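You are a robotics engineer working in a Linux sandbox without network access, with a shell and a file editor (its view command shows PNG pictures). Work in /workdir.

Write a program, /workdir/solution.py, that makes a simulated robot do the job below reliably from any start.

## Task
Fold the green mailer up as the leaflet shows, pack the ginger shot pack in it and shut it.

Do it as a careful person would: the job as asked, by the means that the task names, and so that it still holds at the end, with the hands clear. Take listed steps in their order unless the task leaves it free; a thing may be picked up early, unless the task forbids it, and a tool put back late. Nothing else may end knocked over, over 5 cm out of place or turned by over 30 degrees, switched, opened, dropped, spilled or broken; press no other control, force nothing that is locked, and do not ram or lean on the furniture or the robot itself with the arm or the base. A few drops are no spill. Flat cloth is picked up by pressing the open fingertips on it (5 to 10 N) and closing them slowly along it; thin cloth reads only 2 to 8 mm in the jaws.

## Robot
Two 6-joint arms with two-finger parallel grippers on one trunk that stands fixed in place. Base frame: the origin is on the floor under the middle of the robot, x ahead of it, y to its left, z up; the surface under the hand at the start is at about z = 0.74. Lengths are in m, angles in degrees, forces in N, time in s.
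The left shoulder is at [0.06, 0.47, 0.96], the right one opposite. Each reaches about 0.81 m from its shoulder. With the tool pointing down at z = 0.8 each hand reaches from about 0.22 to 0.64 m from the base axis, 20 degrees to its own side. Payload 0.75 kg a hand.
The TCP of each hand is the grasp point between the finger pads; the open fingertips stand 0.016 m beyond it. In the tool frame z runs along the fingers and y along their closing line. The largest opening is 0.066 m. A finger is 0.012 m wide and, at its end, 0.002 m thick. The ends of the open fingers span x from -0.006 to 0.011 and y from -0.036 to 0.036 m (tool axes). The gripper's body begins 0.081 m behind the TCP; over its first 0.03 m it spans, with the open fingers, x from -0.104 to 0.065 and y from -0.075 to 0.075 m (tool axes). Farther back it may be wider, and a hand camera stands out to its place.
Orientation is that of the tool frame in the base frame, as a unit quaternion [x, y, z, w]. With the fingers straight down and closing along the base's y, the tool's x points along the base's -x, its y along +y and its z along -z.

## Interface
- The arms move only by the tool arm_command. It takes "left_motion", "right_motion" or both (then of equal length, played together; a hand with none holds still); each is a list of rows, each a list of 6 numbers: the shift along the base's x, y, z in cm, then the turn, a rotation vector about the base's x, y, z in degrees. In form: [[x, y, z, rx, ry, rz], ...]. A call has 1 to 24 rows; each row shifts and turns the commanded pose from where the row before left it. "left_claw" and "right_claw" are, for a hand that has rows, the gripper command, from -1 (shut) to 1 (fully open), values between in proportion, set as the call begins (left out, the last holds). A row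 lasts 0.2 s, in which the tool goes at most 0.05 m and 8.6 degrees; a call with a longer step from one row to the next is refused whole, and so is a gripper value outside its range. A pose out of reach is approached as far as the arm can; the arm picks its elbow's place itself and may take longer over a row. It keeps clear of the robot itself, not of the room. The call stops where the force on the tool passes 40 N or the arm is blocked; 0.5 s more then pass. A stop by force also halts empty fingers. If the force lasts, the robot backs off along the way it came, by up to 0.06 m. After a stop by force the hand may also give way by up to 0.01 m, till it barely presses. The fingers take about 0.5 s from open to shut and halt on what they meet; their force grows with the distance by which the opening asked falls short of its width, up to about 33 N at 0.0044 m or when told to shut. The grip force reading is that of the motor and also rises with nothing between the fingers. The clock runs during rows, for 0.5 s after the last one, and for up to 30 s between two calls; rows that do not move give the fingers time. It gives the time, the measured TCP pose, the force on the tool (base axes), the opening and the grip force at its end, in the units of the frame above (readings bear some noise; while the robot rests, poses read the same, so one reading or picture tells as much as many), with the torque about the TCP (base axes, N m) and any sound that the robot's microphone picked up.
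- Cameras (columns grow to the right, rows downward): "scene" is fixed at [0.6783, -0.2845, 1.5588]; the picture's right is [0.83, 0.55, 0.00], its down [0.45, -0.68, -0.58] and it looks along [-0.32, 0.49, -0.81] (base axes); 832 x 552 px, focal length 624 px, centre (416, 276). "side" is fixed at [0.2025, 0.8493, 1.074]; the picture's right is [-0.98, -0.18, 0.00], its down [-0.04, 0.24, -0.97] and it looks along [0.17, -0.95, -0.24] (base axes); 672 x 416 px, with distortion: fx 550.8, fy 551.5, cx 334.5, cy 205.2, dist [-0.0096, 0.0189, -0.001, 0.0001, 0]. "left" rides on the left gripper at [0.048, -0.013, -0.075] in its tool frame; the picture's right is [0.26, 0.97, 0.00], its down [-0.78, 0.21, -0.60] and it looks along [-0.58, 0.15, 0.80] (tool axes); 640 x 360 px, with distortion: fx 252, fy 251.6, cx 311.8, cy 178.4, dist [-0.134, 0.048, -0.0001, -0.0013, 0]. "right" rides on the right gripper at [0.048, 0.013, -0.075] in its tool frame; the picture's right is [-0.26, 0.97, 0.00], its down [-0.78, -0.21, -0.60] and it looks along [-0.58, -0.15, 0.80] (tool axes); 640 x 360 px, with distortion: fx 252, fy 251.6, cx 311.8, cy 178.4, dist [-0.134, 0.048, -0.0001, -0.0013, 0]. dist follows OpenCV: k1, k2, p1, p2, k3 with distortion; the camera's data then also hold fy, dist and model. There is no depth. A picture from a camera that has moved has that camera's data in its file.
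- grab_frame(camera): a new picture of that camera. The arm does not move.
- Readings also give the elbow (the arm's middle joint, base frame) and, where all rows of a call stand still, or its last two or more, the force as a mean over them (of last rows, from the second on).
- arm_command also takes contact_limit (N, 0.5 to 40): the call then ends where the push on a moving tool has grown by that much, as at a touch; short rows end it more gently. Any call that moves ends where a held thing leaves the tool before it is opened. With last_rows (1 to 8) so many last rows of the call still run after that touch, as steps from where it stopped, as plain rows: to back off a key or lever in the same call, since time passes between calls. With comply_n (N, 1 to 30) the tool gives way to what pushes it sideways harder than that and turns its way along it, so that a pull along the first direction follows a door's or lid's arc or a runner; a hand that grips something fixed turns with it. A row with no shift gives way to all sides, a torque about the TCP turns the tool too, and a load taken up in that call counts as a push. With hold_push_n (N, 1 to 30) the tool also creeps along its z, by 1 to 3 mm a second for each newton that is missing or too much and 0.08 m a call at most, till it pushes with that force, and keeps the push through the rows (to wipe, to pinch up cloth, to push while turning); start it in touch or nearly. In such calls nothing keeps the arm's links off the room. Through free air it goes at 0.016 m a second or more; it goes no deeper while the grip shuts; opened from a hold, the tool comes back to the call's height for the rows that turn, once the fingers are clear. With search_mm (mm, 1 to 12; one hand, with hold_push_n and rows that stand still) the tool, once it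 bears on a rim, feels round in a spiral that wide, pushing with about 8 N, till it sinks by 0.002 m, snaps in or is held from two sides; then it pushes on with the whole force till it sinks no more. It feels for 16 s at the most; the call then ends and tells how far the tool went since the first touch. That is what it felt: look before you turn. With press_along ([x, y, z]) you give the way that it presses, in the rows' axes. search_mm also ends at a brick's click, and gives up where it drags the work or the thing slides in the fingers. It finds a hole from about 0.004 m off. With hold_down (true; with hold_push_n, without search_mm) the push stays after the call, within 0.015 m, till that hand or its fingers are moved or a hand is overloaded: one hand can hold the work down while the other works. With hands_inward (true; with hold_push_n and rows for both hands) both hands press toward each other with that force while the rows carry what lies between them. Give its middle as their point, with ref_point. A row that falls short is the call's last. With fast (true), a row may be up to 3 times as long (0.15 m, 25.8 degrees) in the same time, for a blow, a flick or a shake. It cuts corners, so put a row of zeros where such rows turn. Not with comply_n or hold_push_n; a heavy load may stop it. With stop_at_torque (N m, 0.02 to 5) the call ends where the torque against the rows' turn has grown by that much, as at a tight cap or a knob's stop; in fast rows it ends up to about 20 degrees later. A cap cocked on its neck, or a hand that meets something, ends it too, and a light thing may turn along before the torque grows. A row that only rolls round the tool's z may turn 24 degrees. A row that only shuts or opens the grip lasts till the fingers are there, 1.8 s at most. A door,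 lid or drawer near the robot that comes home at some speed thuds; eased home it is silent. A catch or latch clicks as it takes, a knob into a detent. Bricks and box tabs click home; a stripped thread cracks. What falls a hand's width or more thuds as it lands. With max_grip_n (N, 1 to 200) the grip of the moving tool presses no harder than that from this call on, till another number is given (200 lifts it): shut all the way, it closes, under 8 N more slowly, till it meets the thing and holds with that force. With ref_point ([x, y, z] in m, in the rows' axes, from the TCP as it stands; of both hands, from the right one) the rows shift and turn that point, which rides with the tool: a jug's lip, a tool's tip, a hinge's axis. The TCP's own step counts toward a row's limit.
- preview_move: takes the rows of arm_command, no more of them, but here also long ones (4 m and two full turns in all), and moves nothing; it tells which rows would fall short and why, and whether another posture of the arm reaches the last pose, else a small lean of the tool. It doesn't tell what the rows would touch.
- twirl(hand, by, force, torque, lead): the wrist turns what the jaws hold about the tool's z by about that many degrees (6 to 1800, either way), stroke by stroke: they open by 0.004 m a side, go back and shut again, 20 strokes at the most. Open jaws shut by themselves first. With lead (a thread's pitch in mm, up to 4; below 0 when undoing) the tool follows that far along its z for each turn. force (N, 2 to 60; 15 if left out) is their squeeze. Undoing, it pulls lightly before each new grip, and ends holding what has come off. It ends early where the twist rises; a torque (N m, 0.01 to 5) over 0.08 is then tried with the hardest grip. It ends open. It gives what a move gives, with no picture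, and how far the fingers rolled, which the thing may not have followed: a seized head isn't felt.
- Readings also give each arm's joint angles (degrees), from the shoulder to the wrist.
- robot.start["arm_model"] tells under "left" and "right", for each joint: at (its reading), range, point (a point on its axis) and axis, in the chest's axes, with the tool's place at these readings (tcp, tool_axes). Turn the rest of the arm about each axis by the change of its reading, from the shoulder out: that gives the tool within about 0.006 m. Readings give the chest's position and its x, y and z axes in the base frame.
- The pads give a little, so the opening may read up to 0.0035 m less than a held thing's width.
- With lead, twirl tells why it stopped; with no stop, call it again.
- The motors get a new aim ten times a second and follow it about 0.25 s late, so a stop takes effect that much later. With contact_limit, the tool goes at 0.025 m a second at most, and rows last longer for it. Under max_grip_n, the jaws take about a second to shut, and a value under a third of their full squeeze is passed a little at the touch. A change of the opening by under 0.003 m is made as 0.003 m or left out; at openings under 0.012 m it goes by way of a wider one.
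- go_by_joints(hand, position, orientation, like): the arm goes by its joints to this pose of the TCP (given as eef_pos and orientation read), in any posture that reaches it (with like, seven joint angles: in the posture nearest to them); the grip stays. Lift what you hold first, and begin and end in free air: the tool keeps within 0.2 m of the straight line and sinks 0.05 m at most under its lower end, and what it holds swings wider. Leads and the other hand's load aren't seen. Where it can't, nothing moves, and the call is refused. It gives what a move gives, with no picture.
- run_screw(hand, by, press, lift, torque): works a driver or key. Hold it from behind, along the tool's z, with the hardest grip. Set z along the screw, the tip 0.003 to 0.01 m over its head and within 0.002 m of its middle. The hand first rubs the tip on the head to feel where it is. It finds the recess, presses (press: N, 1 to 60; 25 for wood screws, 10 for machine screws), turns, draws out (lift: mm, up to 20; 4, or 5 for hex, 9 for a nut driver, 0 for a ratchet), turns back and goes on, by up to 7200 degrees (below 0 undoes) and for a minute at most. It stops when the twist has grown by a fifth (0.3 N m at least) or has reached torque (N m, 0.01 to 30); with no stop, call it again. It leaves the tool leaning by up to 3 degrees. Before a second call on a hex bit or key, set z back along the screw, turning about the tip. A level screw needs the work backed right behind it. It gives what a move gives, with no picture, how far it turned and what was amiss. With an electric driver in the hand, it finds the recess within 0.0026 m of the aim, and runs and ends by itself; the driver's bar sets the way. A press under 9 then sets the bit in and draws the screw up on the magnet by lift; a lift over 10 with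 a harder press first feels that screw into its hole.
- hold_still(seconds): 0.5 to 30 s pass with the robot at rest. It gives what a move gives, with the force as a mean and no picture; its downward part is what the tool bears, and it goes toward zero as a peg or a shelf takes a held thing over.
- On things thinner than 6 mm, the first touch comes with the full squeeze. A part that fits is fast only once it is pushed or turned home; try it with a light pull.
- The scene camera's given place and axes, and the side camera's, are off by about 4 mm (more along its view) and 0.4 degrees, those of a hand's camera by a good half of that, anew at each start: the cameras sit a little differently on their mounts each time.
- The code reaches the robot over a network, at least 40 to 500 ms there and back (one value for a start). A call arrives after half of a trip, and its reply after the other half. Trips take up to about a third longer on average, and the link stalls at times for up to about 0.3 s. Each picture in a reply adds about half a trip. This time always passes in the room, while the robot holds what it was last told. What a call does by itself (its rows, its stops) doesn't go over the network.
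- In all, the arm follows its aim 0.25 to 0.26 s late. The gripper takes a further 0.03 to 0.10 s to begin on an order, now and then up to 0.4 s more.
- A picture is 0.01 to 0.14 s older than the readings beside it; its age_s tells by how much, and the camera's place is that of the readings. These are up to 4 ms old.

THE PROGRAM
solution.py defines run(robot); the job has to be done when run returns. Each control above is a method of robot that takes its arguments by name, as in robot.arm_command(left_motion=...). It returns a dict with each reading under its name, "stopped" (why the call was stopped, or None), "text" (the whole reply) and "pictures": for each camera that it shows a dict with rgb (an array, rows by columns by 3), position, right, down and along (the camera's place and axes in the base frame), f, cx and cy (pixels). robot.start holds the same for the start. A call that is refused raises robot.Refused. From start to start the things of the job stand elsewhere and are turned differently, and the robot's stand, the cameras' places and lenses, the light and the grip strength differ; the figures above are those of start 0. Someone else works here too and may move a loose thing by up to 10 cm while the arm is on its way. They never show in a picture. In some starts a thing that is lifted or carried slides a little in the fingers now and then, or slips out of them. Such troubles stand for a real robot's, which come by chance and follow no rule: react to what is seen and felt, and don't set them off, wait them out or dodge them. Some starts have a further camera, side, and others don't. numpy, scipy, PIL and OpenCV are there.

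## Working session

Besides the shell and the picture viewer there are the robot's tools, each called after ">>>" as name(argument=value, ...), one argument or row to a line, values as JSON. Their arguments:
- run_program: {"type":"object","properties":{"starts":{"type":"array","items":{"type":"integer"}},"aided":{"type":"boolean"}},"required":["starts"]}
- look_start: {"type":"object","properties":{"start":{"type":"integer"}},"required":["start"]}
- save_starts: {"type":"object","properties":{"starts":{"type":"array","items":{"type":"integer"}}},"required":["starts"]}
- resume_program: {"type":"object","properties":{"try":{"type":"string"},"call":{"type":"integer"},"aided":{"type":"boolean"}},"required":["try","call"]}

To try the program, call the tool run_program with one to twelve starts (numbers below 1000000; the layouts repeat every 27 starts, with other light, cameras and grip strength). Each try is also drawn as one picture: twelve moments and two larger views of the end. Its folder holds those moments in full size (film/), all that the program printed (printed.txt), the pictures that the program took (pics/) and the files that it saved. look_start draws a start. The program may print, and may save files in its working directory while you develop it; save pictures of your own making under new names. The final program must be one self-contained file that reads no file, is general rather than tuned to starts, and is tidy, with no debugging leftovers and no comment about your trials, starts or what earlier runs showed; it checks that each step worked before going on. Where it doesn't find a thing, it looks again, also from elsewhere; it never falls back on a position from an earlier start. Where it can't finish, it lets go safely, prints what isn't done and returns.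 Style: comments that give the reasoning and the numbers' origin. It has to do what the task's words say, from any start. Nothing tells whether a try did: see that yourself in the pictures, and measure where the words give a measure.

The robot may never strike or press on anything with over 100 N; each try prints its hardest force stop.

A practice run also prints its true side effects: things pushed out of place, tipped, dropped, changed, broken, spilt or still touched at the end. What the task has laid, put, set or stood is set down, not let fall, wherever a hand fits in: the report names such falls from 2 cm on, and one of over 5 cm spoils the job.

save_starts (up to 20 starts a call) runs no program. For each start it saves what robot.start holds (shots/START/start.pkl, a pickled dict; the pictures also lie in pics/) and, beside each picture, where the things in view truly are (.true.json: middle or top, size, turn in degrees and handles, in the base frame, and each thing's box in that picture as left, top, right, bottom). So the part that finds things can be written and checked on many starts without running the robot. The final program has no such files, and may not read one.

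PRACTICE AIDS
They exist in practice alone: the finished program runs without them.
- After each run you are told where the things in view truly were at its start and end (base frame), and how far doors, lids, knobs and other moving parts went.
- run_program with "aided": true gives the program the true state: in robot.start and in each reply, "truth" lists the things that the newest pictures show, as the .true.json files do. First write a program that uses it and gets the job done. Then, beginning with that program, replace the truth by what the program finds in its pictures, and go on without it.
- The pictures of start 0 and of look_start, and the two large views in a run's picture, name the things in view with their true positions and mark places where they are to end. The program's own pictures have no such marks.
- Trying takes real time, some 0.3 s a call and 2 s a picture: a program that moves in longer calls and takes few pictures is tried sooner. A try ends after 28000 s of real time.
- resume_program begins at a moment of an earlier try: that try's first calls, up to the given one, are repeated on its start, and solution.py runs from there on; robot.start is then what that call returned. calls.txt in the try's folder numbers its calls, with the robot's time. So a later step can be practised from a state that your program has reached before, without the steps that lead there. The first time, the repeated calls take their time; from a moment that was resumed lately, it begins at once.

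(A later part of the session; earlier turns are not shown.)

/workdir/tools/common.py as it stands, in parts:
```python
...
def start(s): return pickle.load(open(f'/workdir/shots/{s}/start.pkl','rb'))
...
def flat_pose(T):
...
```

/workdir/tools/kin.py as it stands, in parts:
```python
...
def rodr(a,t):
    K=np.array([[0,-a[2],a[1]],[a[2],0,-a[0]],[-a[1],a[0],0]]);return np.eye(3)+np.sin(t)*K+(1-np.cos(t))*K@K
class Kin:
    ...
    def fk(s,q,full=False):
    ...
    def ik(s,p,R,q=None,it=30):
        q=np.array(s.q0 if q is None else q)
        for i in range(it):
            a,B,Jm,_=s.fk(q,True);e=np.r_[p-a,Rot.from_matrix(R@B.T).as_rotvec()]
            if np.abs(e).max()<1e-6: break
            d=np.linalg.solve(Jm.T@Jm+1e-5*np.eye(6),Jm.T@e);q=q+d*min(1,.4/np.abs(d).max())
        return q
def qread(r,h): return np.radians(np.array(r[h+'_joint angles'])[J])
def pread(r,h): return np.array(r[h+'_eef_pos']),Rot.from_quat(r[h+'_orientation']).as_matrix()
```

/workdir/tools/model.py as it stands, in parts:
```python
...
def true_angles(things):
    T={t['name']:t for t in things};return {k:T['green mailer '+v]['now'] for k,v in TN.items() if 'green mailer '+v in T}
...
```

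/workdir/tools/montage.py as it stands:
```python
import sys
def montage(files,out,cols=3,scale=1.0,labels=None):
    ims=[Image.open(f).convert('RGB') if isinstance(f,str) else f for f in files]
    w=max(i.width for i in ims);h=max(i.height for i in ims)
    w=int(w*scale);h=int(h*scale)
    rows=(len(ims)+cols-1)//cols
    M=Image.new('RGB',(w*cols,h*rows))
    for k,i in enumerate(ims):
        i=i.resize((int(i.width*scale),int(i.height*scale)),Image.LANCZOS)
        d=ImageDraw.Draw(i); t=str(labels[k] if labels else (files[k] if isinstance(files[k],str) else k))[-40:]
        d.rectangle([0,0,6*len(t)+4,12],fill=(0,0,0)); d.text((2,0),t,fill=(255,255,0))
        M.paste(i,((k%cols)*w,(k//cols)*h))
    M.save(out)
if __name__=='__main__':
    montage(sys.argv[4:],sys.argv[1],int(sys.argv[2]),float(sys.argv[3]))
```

View /workdir/view/a.png

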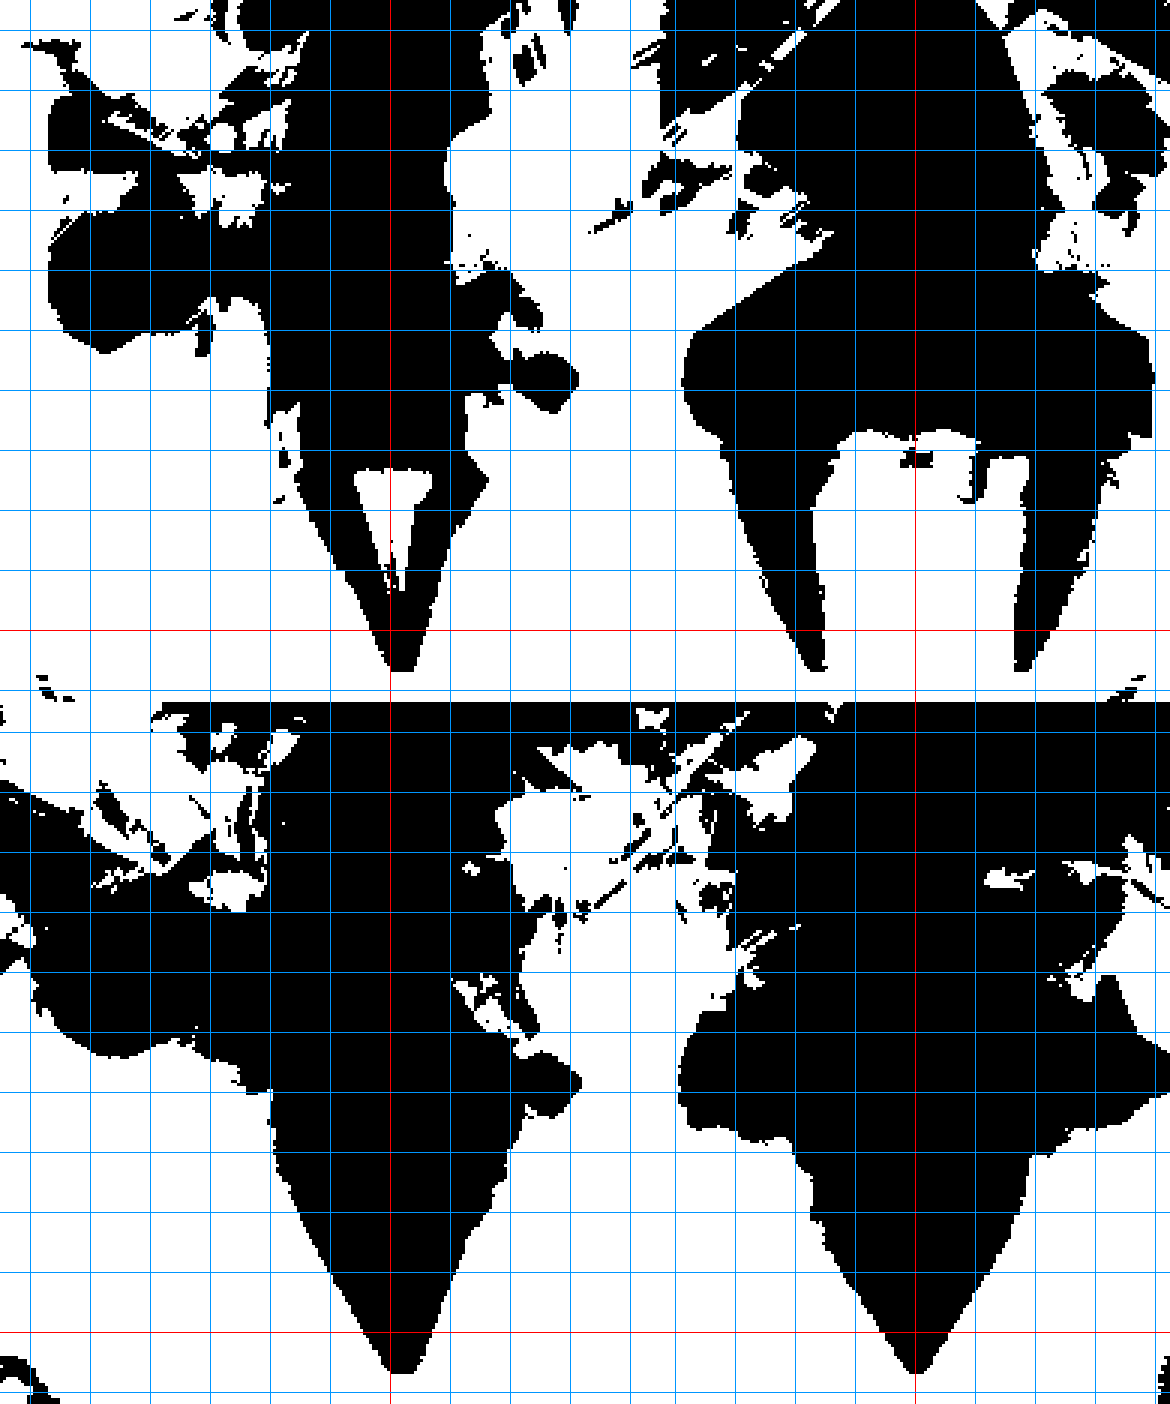

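```bash
cd /workdir; cat > tools/drive.py <<'E'
import numpy as np, pickle
from scipy.spatial.transform import Rotation as Rot, Slerp
from kin import *
from model import true_angles
from common import flat_pose
np.set_printoptions(precision=1,suppress=True,linewidth=200)
A=np.array
def rot(axis,deg): a=np.asarray(axis,float); return rodr(a/np.linalg.norm(a),np.radians(deg))
def expm(v): return Rot.from_rotvec(v).as_matrix()
def logm(R): return Rot.from_matrix(R).as_rotvec()
DOWN=np.diag([-1.,1,-1]);PIV=A([.35,0,.8])
CAL={26:{'left':([-0.94,0.12,-0.39,4.33,-1.57,-1.13],[-0.47,-2.43,-0.99],[-0.24,0.19,0.01],[-4.65,4.71,2.39],[-0.52,-0.32,0.32]),
'right':([0.72,0.03,-0.38,-2.08,0.13,-1.09],[0.36,0.12,0.29],[-0.28,-0.04,-0.01],[-1.79,-0.46,-2.],[-0.42,-0.23,-0.05])}}
class Arm(Kin):
    def __init__(s,start,h,cal):
        super().__init__(start,h);s.h=h
        s.dq=np.radians(cal[0]);s.bt=A(cal[3])/1000;s.B=expm(np.radians(cal[4]))
        s.q=s.q0.copy();s.read(start);s.cmd=pread(start,h);s.goal=s.q.copy()
        # drive state: dp, dr, sag gains, bands, local bias
        s.x=np.r_[np.zeros(6),np.radians([0,.2,.1,.9,.6,.6]),np.radians([.12,1.15,.36,.12,.2,.2]),np.zeros(6)]
        s.P=np.diag(np.r_[np.zeros(6),np.radians([.001,.05,.15,.5,.5,.5]),np.radians([.03,.15,.1,.05,.08,.08]),np.radians([.05]*6)]**2)
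        s.side=np.zeros(6);s.rebase()
    def rebase(s):
        """the robot's aim is unknown: guess that it holds the present pose"""
        s.cmd=s.fk(s.q);s.goal=s.q.copy();s.side[:]=0
        p,R,Jm,_=s.fk(s.q,True);T=Jm.copy();T[3:]=R.T@T[3:]
        s.x[:6]=-T@(s.x[6:12]*s.grav(s.q)+s.x[18:])
        s.P[:6]=0;s.P[:,:6]=0;s.P[:6,:6]=T@np.diag((s.x[12:18]*1.0)**2)@T.T+np.diag([.003**2]*3+[.01**2]*3)
    def read(s,r):
        qj=qread(r,s.h);p,R=pread(r,s.h);a,B,Jm,_=s.fk(qj,True);w=A([1e4]*3+[1e3]*3)
        e=np.r_[p-a,logm(R@B.T)]*w;M=Jm*w[:,None];s.q=qj+np.linalg.solve(M.T@M+np.eye(6)*1500**2,M.T@e)
        s.F=A(r.get(s.h+'_mean force',r[s.h+'_contact_force']));s.width=r[s.h+'_width']
    def grav(s,q):
        p,R,Jm,P=s.fk(q,True);ax=Jm[3:].T
        m=A([0,.8,.35,.4,.15,.65]);X=A([P[0],(P[1]+P[2])/2,(P[2]+P[3])/2,(P[3]+P[4])/2,(P[4]+P[5])/2,p+R@[-.01,0,-.11]])
        M=np.cumsum((m[:,None]*X)[::-1],0)[::-1]-np.cumsum(m[::-1])[::-1,None]*P
        return -9.8*(M[:,1]*ax[:,0]-M[:,0]*ax[:,1])
    def true(s,q=None):
        p,R=s.fk((s.q if q is None else q)+s.dq);return s.B@(p-PIV)+PIV+s.bt,s.B@R
    def solve(s,p,R,q): return s.ik(s.B.T@(p-s.bt-PIV)+PIV,s.B.T@R,q+s.dq)-s.dq
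    def aim(s,q,side):
        p,R=s.fk(q-s.x[6:12]*s.grav(q)-s.x[18:]+side*s.x[12:18])
        return p-s.x[:3],R@expm(-s.x[3:6])
    def learn(s,moved):
        p,R,Jm,_=s.fk(s.goal,True);T=np.eye(6);T[3:,3:]=R
        H=np.hstack([np.linalg.solve(Jm,T),np.diag(s.grav(s.goal)),-np.diag(s.side),np.eye(6)])
        s.P[18:,18:]+=np.eye(6)*np.radians(.03)**2+np.eye(6)*min(moved,.6)*np.radians(.25)**2
        N=np.diag((np.radians(.05)+s.x[12:18]*(.06+(1-np.abs(s.side))*2))**2)
        K=s.P@H.T@np.linalg.inv(H@s.P@H.T+N);s.x=s.x+K@(s.q-s.goal);s.P=s.P-K@H@s.P
class Bot:
    def __init__(s,robot,st,state=None):
        s.r=robot;s.last=robot.start;s.log=open('log.txt','w');s.rec=[];s.n=0;s.marks={}
        s.arm={h:Arm(robot.start,h,CAL[st][h]) for h in('left','right')} if state is None else state[1]
        s.c,s.th=flat_pose({t['name']:t for t in robot.start['truth']}) if state is None else state[2:4]
        if state: s.n=state[0]
    def p(s,*a): print(*a,file=s.log,flush=True)
    def mark(s,name):
        pickle.dump((s.n,s.arm,s.c,s.th),open(f'state_{name}.pkl','wb'));s.p('MARK',name,'call',s.n)
    def W(s,p,R=None):
        B=rodr((0,0,1),s.th);w=np.r_[s.c,.74]+B@A(p,float)/1000
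        return w if R is None else (w,B@R)
    def Bx(s,p,R):
        B=rodr((0,0,1),s.th);return B.T@(p-np.r_[s.c,.74])*1000,B.T@R
    def relocate(s):
        T={t['name']:t for t in s.last['truth']};m=T['green mailer'];s.c=A(m['centre'][:2]);s.th=np.radians(m['yaw']+90)
    def go(s,tg,step=.015,astep=5,still=1,free=True,claw={},**k):
        tg={h:(v if isinstance(v,list) else [v]) for h,v in tg.items()}
        cur={h:s.arm[h].true(s.arm[h].goal) for h in tg};Q={h:[] for h in tg}
        for i in range(len(next(iter(tg.values())))):
            d={h:(tg[h][i][0]-cur[h][0],logm(tg[h][i][1]@cur[h][1].T)) for h in tg}
            n=max(1,*[int(np.ceil(max(np.linalg.norm(a)/step,np.degrees(np.linalg.norm(b))/astep))) for a,b in d.values()])
            for h in tg:
                a=s.arm[h]
                for j in range(1,n+1): Q[h].append(a.solve(cur[h][0]+d[h][0]*j/n,expm(d[h][1]*j/n)@cur[h][1],Q[h][-1] if Q[h] else a.goal))
                cur[h]=tg[h][i]
        for h in tg:
            a=s.arm[h];q=A(Q[h])
            if (q<a.lim[:,0]+.02).any() or (q>a.lim[:,1]-.02).any() or np.abs(a.true(q[-1])[0]-cur[h][0]).max()>.001: raise RuntimeError(f'{h} out of range {np.degrees(q.min(0))} {np.degrees(q.max(0))}')
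        return s.play(Q,still,free,claw,**k)
    def goq(s,tg,still=1,claw={}):
        q1={h:s.arm[h].solve(*tg[h],s.arm[h].solve(tg[h][0],DOWN,s.arm[h].q0)) for h in tg}
        n=int(max(np.degrees(np.abs(q1[h]-s.arm[h].goal))@[1,1.5,1,.7,.7,.7] for h in tg)/7)+1
        return s.play({h:list(np.linspace(s.arm[h].goal,q1[h],n+1)[1:]) for h in tg},still,True,claw)
    def play(s,Q,still=1,free=True,claw={},**k):
        N=len(next(iter(Q.values())));q0={h:s.arm[h].goal for h in Q};size=int(np.ceil((N+still)/np.ceil((N+still)/24)))
        Q={h:Q[h]+[Q[h][-1]]*still for h in Q}
        for i in range(0,N+still,size):
            args={}
            for h in Q:
                a=s.arm[h];rows=[]
                for q in Q[h][i:i+size]:
                    a.side=np.clip(a.side+(q-a.goal)/np.radians(.12),-1,1);a.goal=q
                    p,R=a.aim(q,a.side);rows.append([*((p-a.cmd[0])*100),*np.degrees(logm(R@a.cmd[1].T))]);a.cmd=(p,R)
                args[h+'_motion']=A(rows).round(5).tolist()
                if h in claw: args[h+'_claw']=claw[h]
            s.last=r=s.r.arm_command(**args,**k);s.n+=1
            for a in s.arm.values(): a.read(r)
            s.rec.append(dict(kind='move',n=s.n,args=args,goal={h:a.goal for h,a in s.arm.items()},read={a:b for a,b in r.items() if a!='pictures'}))
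            for key,v in r.items():
                if any(w in key for w in('sound','reach','heard','clear','held')): s.p('  NOTE',s.n,key,v)
            if r['stopped']:
                s.p('STOP',s.n,r['stopped'])
                for h in Q: s.arm[h].rebase()
                return r
        for h in Q:
            if still and (free is True or free==h): s.arm[h].learn(np.abs(s.arm[h].goal-q0[h]).max())
        return r
    def shot(s,cam):
        r=s.r.grab_frame(camera=cam);s.n+=1;p=r['pictures'][cam];s.last['truth']=r.get('truth')
        s.rec.append(dict(kind='pic',n=s.n,cam=cam,pic=p,truth=r.get('truth'),read={a:b for a,b in s.last.items() if a not in('pictures','truth')}))
        return p
    def tip(s,h,off=(3,0,16)):
        p,R=s.Bx(*s.arm[h].true());return p+R@off
    def show(s,h,tag='',off=(3,0,16)):
        a=s.arm[h];g,G=s.Bx(*a.true(a.goal));T={t['name']:t for t in s.last['truth']};m=T.get('green mailer')
        s.p(s.n,tag,h[0],'tip',s.tip(h,off),'err',s.tip(h,off)-g-G@off,'F',a.F,'|',m and (m['centre'],m['yaw'],m['tilt']),{k:int(v) for k,v in true_angles(s.last['truth']).items() if abs(v)>.5})
    def pose(s,tip,R,off=(3,0,16)): return s.W(A(tip,float)-R@off,R)
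    def save(s): pickle.dump(s.rec,open('rec.pkl','wb'))
def lean(toward,deg,roll=0):
    """tool leaning so that its tip points toward the azimuth `toward` (deg); roll about z before"""
    t=np.radians(toward);return rot([np.sin(t),-np.cos(t),0],deg)@rot([0,0,1],roll)@DOWN
E
cat > solution.py <<'E'
import sys; sys.path.insert(0,'/workdir/tools')
from drive import *
def run(robot):
    b=Bot(robot,26)
    try: main(b)
    finally: b.save()
def main(b):
    L,R_='left','right'
    RL=lean(-90,35);RR=lean(90,20,0)
    b.go({L:b.pose([0,215,120],DOWN),R_:b.pose([0,-60,120],DOWN)},step=.03,claw={L:-1,R_:-1});b.show(L);b.show(R_)
    b.go({L:b.pose([0,205,40],RL),R_:b.pose([0,-20,40],RR)});b.show(L);b.show(R_)
    for z in(20,10,7,5,3,1,-1,-3,-5,-7):
        b.go({R_:b.pose([0,-20,z],RR)},free=z>6);b.show(R_,z)
    for z in(20,10,6,4,2,0,-2,-4):
        b.go({L:b.pose([0,205,z],RL)},free=z>4);b.show(L,z)
    b.shot('left')
    for y in(198,194,190,186,183):
        b.go({L:b.pose([0,y,-1],RL)},free=False);b.show(L,y)
    b.shot('left');b.shot('side');b.mark('a')
    for z,y in((2,183),(5,183),(8,182),(12,180),(16,175),(20,165)):
        b.go({L:b.pose([0,y,z],RL)},free=False);b.show(L,(y,z))
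    b.shot('left');b.shot('side')
E
```

```text
(no output)
```

>>> run_program(
  starts=[26],
  aided=true,
)

```text
start 26: the program ran to its end; ended at 46 s after 36 calls; force stops 0; side effects: gift is still touched; picture: runs/006_start26/film.png
truly, at the start (base frame, m): green mailer middle [0.358, 0.054, 0.741], turned -93.0 degrees; ginger shot pack middle [0.537, -0.212, 0.758], turned 97.0 degrees; green mailer inside top [0.362, 0.054, 0.743], turned -93.0 degrees; kale wad middle [0.481, -0.35, 0.764], turned -85.0 degrees; pineapple cube middle [0.41, -0.375, 0.764], turned -111.0 degrees; green mailer right inner wall middle [0.35, -0.112, 0.741], turned to 0.0 degrees (shut 90.0, open 0.0); green mailer right wall top middle [0.351, -0.085, 0.741], turned to 0.0 degrees (shut 90.0, open 0.0); kale wad middle [0.477, -0.407, 0.764], turned -98.0 degrees; pineapple cube middle [0.405, -0.435, 0.764], turned -97.0 degrees; green mailer right back ear middle [0.428, -0.057, 0.741], turned to 0.0 degrees (shut 90.0, open 0.0); green mailer right outer wall middle [0.353, -0.058, 0.741], turned to 0.0 degrees (shut 90.0, open 0.0); green mailer front wall middle [0.282, 0.058, 0.741], turned to 0.0 degrees (shut 90.0, open 0.0); small chopping board middle [0.445, -0.435, 0.746], turned -90.0 degrees; green mailer left front ear middle [0.288, 0.165, 0.741], turned to -0.0 degrees (shut 90.0, open 0.0); green mailer right lid wing middle [0.506, -0.047, 0.741], turned to 0.0 degrees (shut 90.0, open 0.0); green mailer right front ear middle [0.278, -0.05, 0.741], turned to -0.0 degrees (shut 90.0, open 0.0)
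truly, at the end (base frame, m): green mailer middle [0.363, 0.06, 0.741], turned -93.0 degrees; ginger shot pack middle [0.537, -0.212, 0.758], turned 97.0 degrees; green mailer inside top [0.367, 0.06, 0.743], turned -93.0 degrees; green mailer left inner wall middle [0.372, 0.227, 0.742], turned to 0.1 degrees (shut 90.0, open 0.0); green mailer left wall top middle [0.371, 0.2, 0.742], turned to -0.1 degrees (shut 90.0, open 0.0); green mailer left outer wall middle [0.369, 0.172, 0.742], turned to 0.0 degrees (shut 90.0, open 0.0); green mailer back wall middle [0.439, 0.056, 0.742], turned to 0.0 degrees (shut 90.0, open 0.0); green mailer front wall middle [0.287, 0.064, 0.742], turned to 0.0 degrees (shut 90.0, open 0.0); green mailer right outer wall middle [0.357, -0.052, 0.742], turned to 0.0 degrees (shut 90.0, open 0.0); green mailer left front ear middle [0.294, 0.172, 0.742], turned to 0.0 degrees (shut 90.0, open 0.0); green mailer left back ear middle [0.444, 0.163, 0.742], turned to 0.0 degrees (shut 90.0, open 0.0); green mailer right back ear middle [0.432, -0.051, 0.742], turned to 0.0 degrees (shut 90.0, open 0.0); green mailer right front ear middle [0.282, -0.043, 0.742], turned to 0.0 degrees (shut 90.0, open 0.0); green mailer right wall top middle [0.355, -0.08, 0.742], turned to -0.0 degrees (shut 90.0, open 0.0); green mailer right inner wall middle [0.354, -0.106, 0.742], turned to -0.0 degrees (shut 90.0, open 0.0); green mailer lid middle [0.514, 0.052, 0.742], turned to -0.0 degrees (shut 90.0, open 0.0)
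truly, parts that move: green mailer right inner wall turns from 90 (shut) to 0 (open) degrees: 0 at the start, 0 to 0 on the way, -0 at the end; green mailer right wall top turns from 90 (shut) to 0 (open) degrees: 0 at the start, 0 to 0 on the way, -0 at the end; green mailer right back ear turns from 90 (shut) to 0 (open) degrees: 0 at the start, 0 to 0 on the way, 0 at the end; green mailer right outer wall turns from 90 (shut) to 0 (open) degrees: 0 at the start, 0 to 0 on the way, 0 at the end; green mailer front wall turns from 90 (shut) to 0 (open) degrees: 0 at the start, 0 to 0 on the way, 0 at the end; green mailer left front ear turns from 90 (shut) to 0 (open) degrees: -0 at the start, -0 to -0 on the way, 0 at the end; green mailer right lid wing turns from 90 (shut) to 0 (open) degrees: 0 at the start, 0 to 0 on the way, 0 at the end; green mailer right front ear turns from 90 (shut) to 0 (open) degrees: -0 at the start, -0 to -0 on the way, 0 at the end
```

```bash
cd /workdir; cat > tools/last.sh <<'E'
#!/bin/bash
# show the newest run's log and a montage of its pictures
d=$(ls -dt /workdir/runs/*/ | head -1); echo $d; cut -c1-260 $d/log.txt | tail -${1:-80}; tail -5 $d/printed.txt | cut -c1-300
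f=$(ls $d/pics/*.png | grep -v /000_ | tail -${2:-12}); [ -n "$f" ] && python3 /workdir/tools/montage.py /workdir/view/a.png ${3:-3} ${4:-0.75} $f
E
chmod +x tools/last.sh; tools/last.sh
```

```text
/workdir/runs/006_start26/
1  l tip [ -0.9 216.9 118.5] err [-0.9  1.9 -1.5] F [-0.9  0.3  2.4] | ([0.358, 0.054, 0.741], -93.0, 0) {}
1  r tip [  0.1 -61.9 117.5] err [ 0.1 -1.9 -2.5] F [-3.1 -5.9 -0.9] | ([0.358, 0.054, 0.741], -93.0, 0) {}
2  l tip [  0.9 204.7  37.3] err [ 0.9 -0.3 -2.7] F [ 0.7 -0.7  1.3] | ([0.358, 0.054, 0.741], -93.0, 0) {}
2  r tip [  0.4 -18.   41.4] err [0.4 2.  1.4] F [1.  0.9 1.2] | ([0.358, 0.054, 0.741], -93.0, 0) {}
3 20 r tip [ -1.1 -22.4  17. ] err [-1.1 -2.4 -3. ] F [-2.5 -4.   0.8] | ([0.358, 0.054, 0.741], -93.0, 0) {}
4 10 r tip [ -0.5 -22.7   7.1] err [-0.5 -2.7 -2.9] F [-2.9 -3.5  1.3] | ([0.358, 0.054, 0.741], -93.0, 0) {}
5 7 r tip [  0.2 -20.5   6.8] err [ 0.2 -0.5 -0.2] F [-2.5 -2.7  2.1] | ([0.358, 0.054, 0.741], -93.0, 0) {}
6 5 r tip [  0.3 -20.8   4.4] err [ 0.3 -0.8 -0.6] F [-1.8 -2.4  2.1] | ([0.358, 0.054, 0.741], -93.0, 0) {}
7 3 r tip [  0.2 -20.2   3.7] err [ 0.2 -0.2  0.7] F [-2.5 -3.6  2.2] | ([0.358, 0.054, 0.741], -93.0, 0) {}
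8 1 r tip [  1.6 -18.8   3.6] err [1.6 1.2 2.6] F [-2.6 -3.4  4. ] | ([0.359, 0.056, 0.741], -93.0, 0) {}
9 -1 r tip [  1.6 -18.1   3.6] err [1.6 1.9 4.6] F [-2.9 -4.2  5.1] | ([0.359, 0.056, 0.741], -93.0, 0) {}
10 -3 r tip [  2.5 -16.5   3.7] err [2.5 3.5 6.7] F [-4.4 -5.3  6.3] | ([0.36, 0.058, 0.741], -93.0, 0) {}
11 -5 r tip [  2.6 -16.1   3.6] err [2.6 3.9 8.6] F [-4.3 -6.1  8.5] | ([0.36, 0.058, 0.741], -93.0, 0) {}
12 -7 r tip [  3.3 -15.4   3.5] err [ 3.3  4.6 10.5] F [-4.1 -6.5  7.2] | ([0.361, 0.059, 0.741], -93.0, 0) {}
13 20 l tip [ -1.5 205.2  17.8] err [-1.5  0.2 -2.2] F [-1.5  0.7  2.4] | ([0.361, 0.059, 0.741], -93.0, 0) {}
14 10 l tip [  0.8 204.7   9.9] err [ 0.8 -0.3 -0.1] F [-1.4  0.3  2.2] | ([0.362, 0.06, 0.742], -93.0, 0) {}
15 6 l tip [  1.7 204.8   6.7] err [ 1.7 -0.2  0.7] F [-1.6  0.2  2.2] | ([0.362, 0.061, 0.741], -93.0, 0) {}
16 4 l tip [  1.7 204.1   4.6] err [ 1.7 -0.9  0.6] F [-1.4  1.2  1.7] | ([0.362, 0.061, 0.741], -93.0, 0) {}
17 2 l tip [  1.5 204.1   2.6] err [ 1.5 -0.9  0.6] F [-0.9  0.3  1.3] | ([0.362, 0.061, 0.741], -93.0, 0) {}
18 0 l tip [  1.5 204.    1.6] err [ 1.5 -1.   1.6] F [-0.1 -0.1  2. ] | ([0.362, 0.061, 0.741], -93.0, 0) {}
19 -2 l tip [  1.5 204.2   0.5] err [ 1.5 -0.8  2.5] F [-2.6  2.7  6.8] | ([0.362, 0.061, 0.741], -93.0, 0) {}
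20 -4 l tip [  1.6 204.2   0.4] err [ 1.6 -0.8  4.4] F [-6.6  5.6 14.2] | ([0.362, 0.061, 0.741], -93.0, 0) {}
22 198 l tip [  2.3 196.6   2.7] err [ 2.3 -1.4  3.7] F [ 0.2  1.  -2.4] | ([0.362, 0.061, 0.741], -93.0, 0) {}
23 194 l tip [  2.9 196.    2.6] err [2.9 2.  3.6] F [-3.3  7.9  5.4] | ([0.362, 0.061, 0.741], -93.0, 0) {}
24 190 l tip [  3.6 194.9   2.7] err [3.6 4.9 3.7] F [-4.3 10.1 10.4] | ([0.363, 0.06, 0.741], -93.0, 0) {}
25 186 l tip [  4.3 189.1   3.3] err [4.3 3.1 4.3] F [-1.   7.3 10. ] | ([0.363, 0.06, 0.741], -93.0, 0) {}
26 183 l tip [  4.6 186.7   3.3] err [4.6 3.7 4.3] F [-1.4  7.9 11.2] | ([0.363, 0.06, 0.741], -93.0, 0) {}
MARK a call 28
29 (183, 2) l tip [  1.3 181.6   3.8] err [ 1.3 -1.4  1.8] F [ 0.6 -0.1 -2.7] | ([0.363, 0.06, 0.741], -93.0, 0) {}
30 (183, 5) l tip [  1.8 181.    7.4] err [ 1.8 -2.   2.4] F [ 3.  -0.3 -3.6] | ([0.363, 0.06, 0.741], -93.0, 0) {}
31 (182, 8) l tip [  1.1 180.4   9.7] err [ 1.1 -1.6  1.7] F [ 1.7 -0.9 -2.6] | ([0.363, 0.06, 0.741], -93.0, 0) {}
32 (180, 12) l tip [ -0.4 178.5  12.9] err [-0.4 -1.5  0.9] F [ 0.1 -0.2 -3.5] | ([0.363, 0.06, 0.741], -93.0, 0) {}
33 (175, 16) l tip [  0.1 173.2  18.1] err [ 0.1 -1.8  2.1] F [-0.9  0.6 -2.9] | ([0.363, 0.06, 0.741], -93.0, 0) {}
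34 (165, 20) l tip [ -0.6 163.6  22.3] err [-0.6 -1.4  2.3] F [ 0.4  1.4 -1.4] | ([0.363, 0.06, 0.741], -93.0, 0) {}
```

```bash
cd /workdir; cat > tools/k_an.py <<'E'
import sys; sys.path.insert(0,'tools')
from common import *; from drive import *
np.set_printoptions(precision=2,suppress=True,linewidth=200)
st=start(26);rec=pickle.load(open('runs/006_start26/rec.pkl','rb'))
for h in('left','right'):
    a=Arm(st,h,CAL[26][h]);p,R=pread(st,h);R=R@expm(a.x[3:6]);p=p+a.x[:3]
    for r in rec:
        if r['kind']!='move':continue
        rows=r['args'].get(h+'_motion')
        if not rows: continue
        for w in rows: p=p+np.array(w[:3])/100;R=Rot.from_rotvec(w[3:],degrees=True).as_matrix()@R
        a.read(r['read']);qc=a.ik(p,R,a.q);Jm=a.fk(a.q,True)[2];w=np.r_[r['read'][h+'_contact_force'],r['read'][h+'_wrist_torque']]
        print(r['n'],h[0],'q',np.degrees(a.q).round(),'err',np.degrees(a.q-qc-a.x[6:12]*a.grav(a.q)),'tau',Jm.T@w,'w',w)
    print(a.grav(a.q))
E
python3 tools/k_an.py
```

```text
1 l q [ 34.  14. 109.  -5.  60.  31.] err [ 0.01 -0.78 -0.57 -0.01  0.85  0.04] tau [ 0.05 -0.68 -0.12  0.03  0.34  0.02] w [-0.9   0.3   2.4   0.08  0.1   0.03]
2 l q [ 17.  24. 124.  54.  42. -35.] err [ 0.05 -0.41 -0.79 -0.6  -0.07  0.46] tau [ 0.06 -0.69 -0.68  0.13 -0.13 -0.05] w [ 0.7  -0.7   1.3   0.1  -0.12  0.01]
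13 l q [ 17.  27. 124.  57.  40. -39.] err [ 0.13 -0.26 -0.25 -0.58  0.28  0.52] tau [ 0.14 -0.46  0.39 -0.04  0.48  0.  ] w [-1.5   0.7   2.4  -0.07  0.08 -0.04]
14 l q [ 17.  29. 123.  59.  40. -41.] err [ 0.18 -0.33 -0.23 -0.82  0.22  0.92] tau [ 0.28 -0.42  0.34 -0.06  0.49 -0.03] w [-1.4   0.3   2.2  -0.05  0.08 -0.08]
15 l q [ 17.  30. 123.  60.  39. -41.] err [ 0.24 -0.47 -0.37 -0.88 -0.01  1.21] tau [ 0.31 -0.36  0.45 -0.01  0.56  0.02] w [-1.6   0.2   2.2  -0.08  0.12 -0.04]
16 l q [ 17.  30. 123.  61.  39. -43.] err [ 0.29 -0.42 -0.42 -0.42 -0.07  0.79] tau [ 0.03 -0.16  0.57 -0.17  0.42 -0.02] w [-1.4   1.2   1.7  -0.08  0.12 -0.1 ]
17 l q [ 17.  30. 123.  61.  39. -43.] err [ 0.29 -0.45 -0.36 -0.35 -0.09  0.79] tau [ 0.15 -0.19  0.29 -0.04  0.33  0.  ] w [-0.9   0.3   1.3  -0.05  0.09 -0.05]
18 l q [ 17.  31. 123.  61.  39. -43.] err [ 0.3  -0.62 -0.33 -0.47 -0.02  0.82] tau [ 0.12 -0.64 -0.22  0.08  0.31 -0.03] w [-0.1  -0.1   2.   -0.08  0.07 -0.07]
19 l q [ 17.  31. 123.  62.  39. -44.] err [ 0.29 -0.82 -0.26 -0.61 -0.04  1.02] tau [-0.19 -1.59  0.54 -0.17  0.8  -0.01] w [-2.6   2.7   6.8   0.    0.11 -0.09]
20 l q [ 17.  31. 123.  62.  39. -44.] err [ 0.27 -1.15 -0.18 -0.81  0.06  1.19] tau [-0.21 -3.16  1.55 -0.4   1.75 -0.01] w [-6.6   5.6  14.2   0.04  0.15 -0.11]
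22 l q [ 18.  31. 123.  62.  39. -43.] err [ 0.04  1.45 -0.3  -0.51  0.07  0.47] tau [-0.26  0.93  0.47 -0.23 -0.18 -0.04] w [ 0.2   1.   -2.4  -0.07  0.08 -0.09]
23 l q [ 18.  31. 123.  62.  38. -43.] err [-0.48  0.41 -0.11 -0.58  0.07  0.12] tau [-1.57 -0.6   1.79 -0.71  0.41  0.01] w [-3.3   7.9   5.4  -0.04  0.19 -0.11]
24 l q [ 19.  31. 123.  63.  38. -43.] err [-0.99 -0.67  0.12 -0.39  0.1  -0.29] tau [-1.98 -2.03  1.75 -0.81  0.7  -0.03] w [-4.3  10.1  10.4   0.04  0.18 -0.16]
25 l q [ 19.  31. 122.  63.  38. -42.] err [-0.7  -1.13 -0.1  -0.45  0.04  0.22] tau [-1.94 -2.83 -0.02 -0.22  0.38  0.01] w [-1.    7.3  10.   -0.04  0.11 -0.06]
26 l q [ 20.  31. 122.  63.  38. -42.] err [-0.82 -1.15 -0.03 -0.32  0.02 -0.12] tau [-2.01 -3.14  0.05 -0.25  0.49 -0.  ] w [-1.4   7.9  11.2  -0.04  0.12 -0.08]
29 l q [ 21.  31. 122.  63.  38. -41.] err [ 0.11  1.7  -0.39 -0.03 -0.42 -0.06] tau [-0.2   0.81  0.12 -0.06 -0.45  0.03] w [ 0.6  -0.1  -2.7   0.1  -0.09  0.09]
30 l q [ 21.  30. 122.  62.  38. -40.] err [ 0.22  1.57 -0.56  0.06 -0.68  0.2 ] tau [-0.69  0.63 -0.76  0.09 -0.89  0.01] w [ 3.   -0.3  -3.6   0.06 -0.12  0.09]
31 l q [ 21.  30. 122.  62.  38. -39.] err [ 0.18  1.68 -0.52  0.05 -0.6   0.17] tau [-0.21  0.5  -0.46  0.09 -0.55  0.03] w [ 1.7  -0.9  -2.6   0.08 -0.1   0.09]
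32 l q [ 21.  29. 122.  61.  38. -38.] err [ 0.17  1.79 -0.31 -0.05 -0.42  0.3 ] tau [-0.05  1.16  0.43 -0.13 -0.42  0.02] w [ 0.1  -0.2  -3.5   0.08 -0.12  0.09]
33 l q [ 22.  28. 122.  60.  39. -37.] err [ 0.09  1.68 -0.12 -0.02 -0.2  -0.1 ] tau [ 0.01  1.22  0.9  -0.27 -0.16 -0.01] w [-0.9   0.6  -2.9   0.02 -0.06  0.02]
34 l q [ 24.  28. 122.  60.  38. -35.] err [ 0.19  1.44  0.24  0.19 -0.19  0.07] tau [-0.5   0.63  0.41 -0.14 -0.14  0.04] w [ 0.4   1.4  -1.4  -0.07  0.11 -0.02]
[ 0.    5.7   2.02 -0.17 -0.17  0.04]
1 r q [56. 46. 54.  3. 80. 61.] err [-0.32 -0.89  0.37  0.14  0.1  -0.16] tau [-0.35  1.02  1.89 -0.16  1.28  0.01] w [-3.1  -5.9  -0.9   0.04 -0.02 -0.01]
2 r q [54. 46. 71. 17. 46. 50.] err [-0.01 -0.85 -0.72  0.21  0.53 -0.04] tau [-0.2  -0.83 -0.74  0.01 -0.24 -0.01] w [ 1.    0.9   1.2  -0.07  0.04  0.03]
3 r q [54. 49. 72. 18. 44. 49.] err [-0.08 -0.69 -0.49  0.19  0.74 -0.02] tau [ 0.04  0.4   1.34 -0.1   0.83 -0.01] w [-2.5  -4.    0.8   0.02  0.01  0.01]
4 r q [54. 50. 72. 18. 43. 49.] err [-0.13 -0.59 -0.39 -0.01  0.97  0.15] tau [ 0.41  0.26  1.28 -0.09  0.92 -0.02] w [-2.9  -3.5   1.3  -0.14  0.01  0.03]
5 r q [54. 50. 72. 19. 42. 48.] err [-0.15 -0.73 -0.33  0.18  0.73 -0.01] tau [ 0.43 -0.41  0.7   0.03  0.7   0.01] w [-2.5  -2.7   2.1  -0.09  0.04  0.01]
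6 r q [54. 50. 72. 19. 42. 48.] err [-0.19 -0.69 -0.32  0.23  0.79  0.03] tau [ 0.23 -0.53  0.47 -0.01  0.57 -0.03] w [-1.8  -2.4   2.1  -0.07  0.06  0.06]
7 r q [54. 50. 72. 19. 42. 48.] err [-0.17 -0.82 -0.26  0.27  0.79 -0.01] tau [ 0.13 -0.31  0.92 -0.01  0.8   0.04] w [-2.5  -3.6   2.2  -0.07  0.06 -0.02]
8 r q [54. 50. 72. 19. 41. 48.] err [-0.18 -0.91 -0.34  0.2   0.61  0.07] tau [ 0.28 -1.4   0.3   0.06  0.69 -0.  ] w [-2.6  -3.4   4.   -0.06  0.05  0.02]
9 r q [54. 50. 72. 19. 41. 48.] err [-0.14 -1.1  -0.29  0.15  0.66  0.18] tau [ 0.21 -1.85  0.26  0.06  0.81 -0.01] w [-2.9  -4.2   5.1  -0.07  0.08  0.04]
10 r q [54. 51. 71. 19. 41. 48.] err [-0.15 -1.1  -0.62  0.11  0.89  0.28] tau [ 0.58 -2.28  0.41  0.18  1.03  0.02] w [-4.4  -5.3   6.3   0.    0.06  0.  ]
11 r q [54. 51. 71. 19. 41. 48.] err [-0.16 -1.27 -0.59  0.12  1.1   0.35] tau [ 0.35 -3.39 -0.02  0.13  1.07 -0.03] w [-4.3  -6.1   8.5  -0.06  0.08  0.06]
12 r q [54. 51. 71. 19. 41. 48.] err [-0.18 -1.4  -0.61  0.07  1.19  0.36] tau [ 0.08 -2.59  0.46  0.04  1.15  0.01] w [-4.1  -6.5   7.2  -0.07  0.08  0.02]
[-0.    8.51  3.35 -0.07  0.21  0.02]
```

```bash
cd /workdir; cat > solution.py <<'E'
import sys; sys.path.insert(0,'/workdir/tools')
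from drive import *
def run(robot):
    b=Bot(robot,26)
    try: main(b)
    finally: b.save()
def main(b):
    np.set_printoptions(precision=2)
    L='left';a=b.arm[L]
    def raw(d,tag,n=1,**k):
        r=b.r.arm_command(left_motion=[[*(A(d)/10/n),0,0,0]]*n+[[0]*6]*2,**k);a.cmd=(a.cmd[0]+A(d)/1000,a.cmd[1]);a.read(r)
        qc=a.ik(a.cmd[0]+a.x[:3],a.cmd[1]@expm(a.x[3:6]),a.q);Jm=a.fk(a.q,True)[2];w=np.r_[a.F,r['left_wrist_torque']]
        b.p(tag,b.tip(L),'err',np.degrees(a.q-qc-a.x[6:12]*a.grav(a.q)),'tau',Jm.T@w,'F',a.F,r['stopped'] or '')
        return r
    b.go({L:b.pose([120,200,120],DOWN)},step=.03,claw={L:-1});b.go({L:b.pose([120,200,20],DOWN)});b.go({L:b.pose([120,200,6],DOWN)})
    for i in range(10): raw([0,0,-2],'dn')
    for i in range(3): raw([0,0,0],'st')
    for i in range(12): raw([0,0,3],'up')
    r=raw([0,0,-30],'cl',10,contact_limit=3);b.p(r['text'][:600])
    for i in range(3): raw([0,0,0],'st')
    for i in range(5): raw([0,0,3],'up')
    r=raw([0,0,0],'hp',10,hold_push_n=3);b.p(r['text'][:600])
    r=raw([0,-20,0],'hp',10,hold_push_n=3)
    r=raw([0,20,0],'hp',10,hold_push_n=3)
    r=raw([0,0,0],'hp',10,hold_push_n=8,hold_down=True)
    for i in range(2): raw([0,0,0],'st')
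    for i in range(8): raw([0,0,3],'up')
E
```

```text
(no output)
```

>>> run_program(
  starts=[26],
  aided=true,
)

```text
start 26: the program ran to its end; ended at 88 s after 51 calls; force stops 0; side effects: none; picture: runs/007_start26/film.png
truly, at the start (base frame, m): green mailer middle [0.358, 0.054, 0.741], turned -93.0 degrees; ginger shot pack middle [0.537, -0.212, 0.758], turned 97.0 degrees; green mailer inside top [0.362, 0.054, 0.743], turned -93.0 degrees; kale wad middle [0.481, -0.35, 0.764], turned -85.0 degrees; pineapple cube middle [0.41, -0.375, 0.764], turned -111.0 degrees; green mailer right inner wall middle [0.35, -0.112, 0.741], turned to 0.0 degrees (shut 90.0, open 0.0); green mailer right wall top middle [0.351, -0.085, 0.741], turned to 0.0 degrees (shut 90.0, open 0.0); kale wad middle [0.477, -0.407, 0.764], turned -98.0 degrees; pineapple cube middle [0.405, -0.435, 0.764], turned -97.0 degrees; green mailer right back ear middle [0.428, -0.057, 0.741], turned to 0.0 degrees (shut 90.0, open 0.0); green mailer right outer wall middle [0.353, -0.058, 0.741], turned to 0.0 degrees (shut 90.0, open 0.0); green mailer front wall middle [0.282, 0.058, 0.741], turned to 0.0 degrees (shut 90.0, open 0.0); small chopping board middle [0.445, -0.435, 0.746], turned -90.0 degrees; green mailer left front ear middle [0.288, 0.165, 0.741], turned to -0.0 degrees (shut 90.0, open 0.0); green mailer right lid wing middle [0.506, -0.047, 0.741], turned to 0.0 degrees (shut 90.0, open 0.0); green mailer right front ear middle [0.278, -0.05, 0.741], turned to -0.0 degrees (shut 90.0, open 0.0)
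truly, at the end (base frame, m): green mailer middle [0.358, 0.054, 0.741], turned -93.0 degrees; ginger shot pack middle [0.537, -0.212, 0.758], turned 97.0 degrees; green mailer inside top [0.362, 0.054, 0.743], turned -93.0 degrees; green mailer left back ear middle [0.438, 0.158, 0.741], turned to 0.0 degrees (shut 90.0, open 0.0); green mailer left lid wing middle [0.515, 0.141, 0.741], turned to 0.0 degrees (shut 90.0, open 0.0); green mailer left inner wall middle [0.366, 0.221, 0.741], turned to 0.0 degrees (shut 90.0, open 0.0); green mailer left wall top middle [0.365, 0.194, 0.741], turned to 0.0 degrees (shut 90.0, open 0.0); green mailer left outer wall middle [0.363, 0.167, 0.741], turned to -0.0 degrees (shut 90.0, open 0.0); green mailer lid middle [0.509, 0.047, 0.741], turned to -0.0 degrees (shut 90.0, open 0.0); green mailer back wall middle [0.435, 0.051, 0.741], turned to -0.0 degrees (shut 90.0, open 0.0); green mailer left front ear middle [0.288, 0.165, 0.741], turned to -0.0 degrees (shut 90.0, open 0.0); green mailer tuck flap middle [0.58, 0.044, 0.741], turned to 0.0 degrees (shut 90.0, open 0.0); mould lid middle [0.51, 0.519, 0.748], turned -90.0 degrees; green mailer front wall middle [0.282, 0.058, 0.741], turned to 0.0 degrees (shut 90.0, open 0.0); pineapple cube middle [0.41, -0.375, 0.764], turned -111.0 degrees; kale wad middle [0.481, -0.35, 0.764], turned -85.0 degrees
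truly, parts that move: green mailer right inner wall turns from 90 (shut) to 0 (open) degrees: 0 at the start, 0 to 0 on the way, 0 at the end; green mailer right wall top turns from 90 (shut) to 0 (open) degrees: 0 at the start, 0 to 0 on the way, 0 at the end; green mailer right back ear turns from 90 (shut) to 0 (open) degrees: 0 at the start, 0 to 0 on the way, 0 at the end; green mailer right outer wall turns from 90 (shut) to 0 (open) degrees: 0 at the start, 0 to 0 on the way, 0 at the end; green mailer front wall turns from 90 (shut) to 0 (open) degrees: 0 at the start, 0 to 0 on the way, 0 at the end; green mailer left front ear turns from 90 (shut) to 0 (open) degrees: -0 at the start, -0 to -0 on the way, -0 at the end; green mailer right lid wing turns from 90 (shut) to 0 (open) degrees: 0 at the start, 0 to 0 on the way, 0 at the end; green mailer right front ear turns from 90 (shut) to 0 (open) degrees: -0 at the start, -0 to -0 on the way, -0 at the end
```

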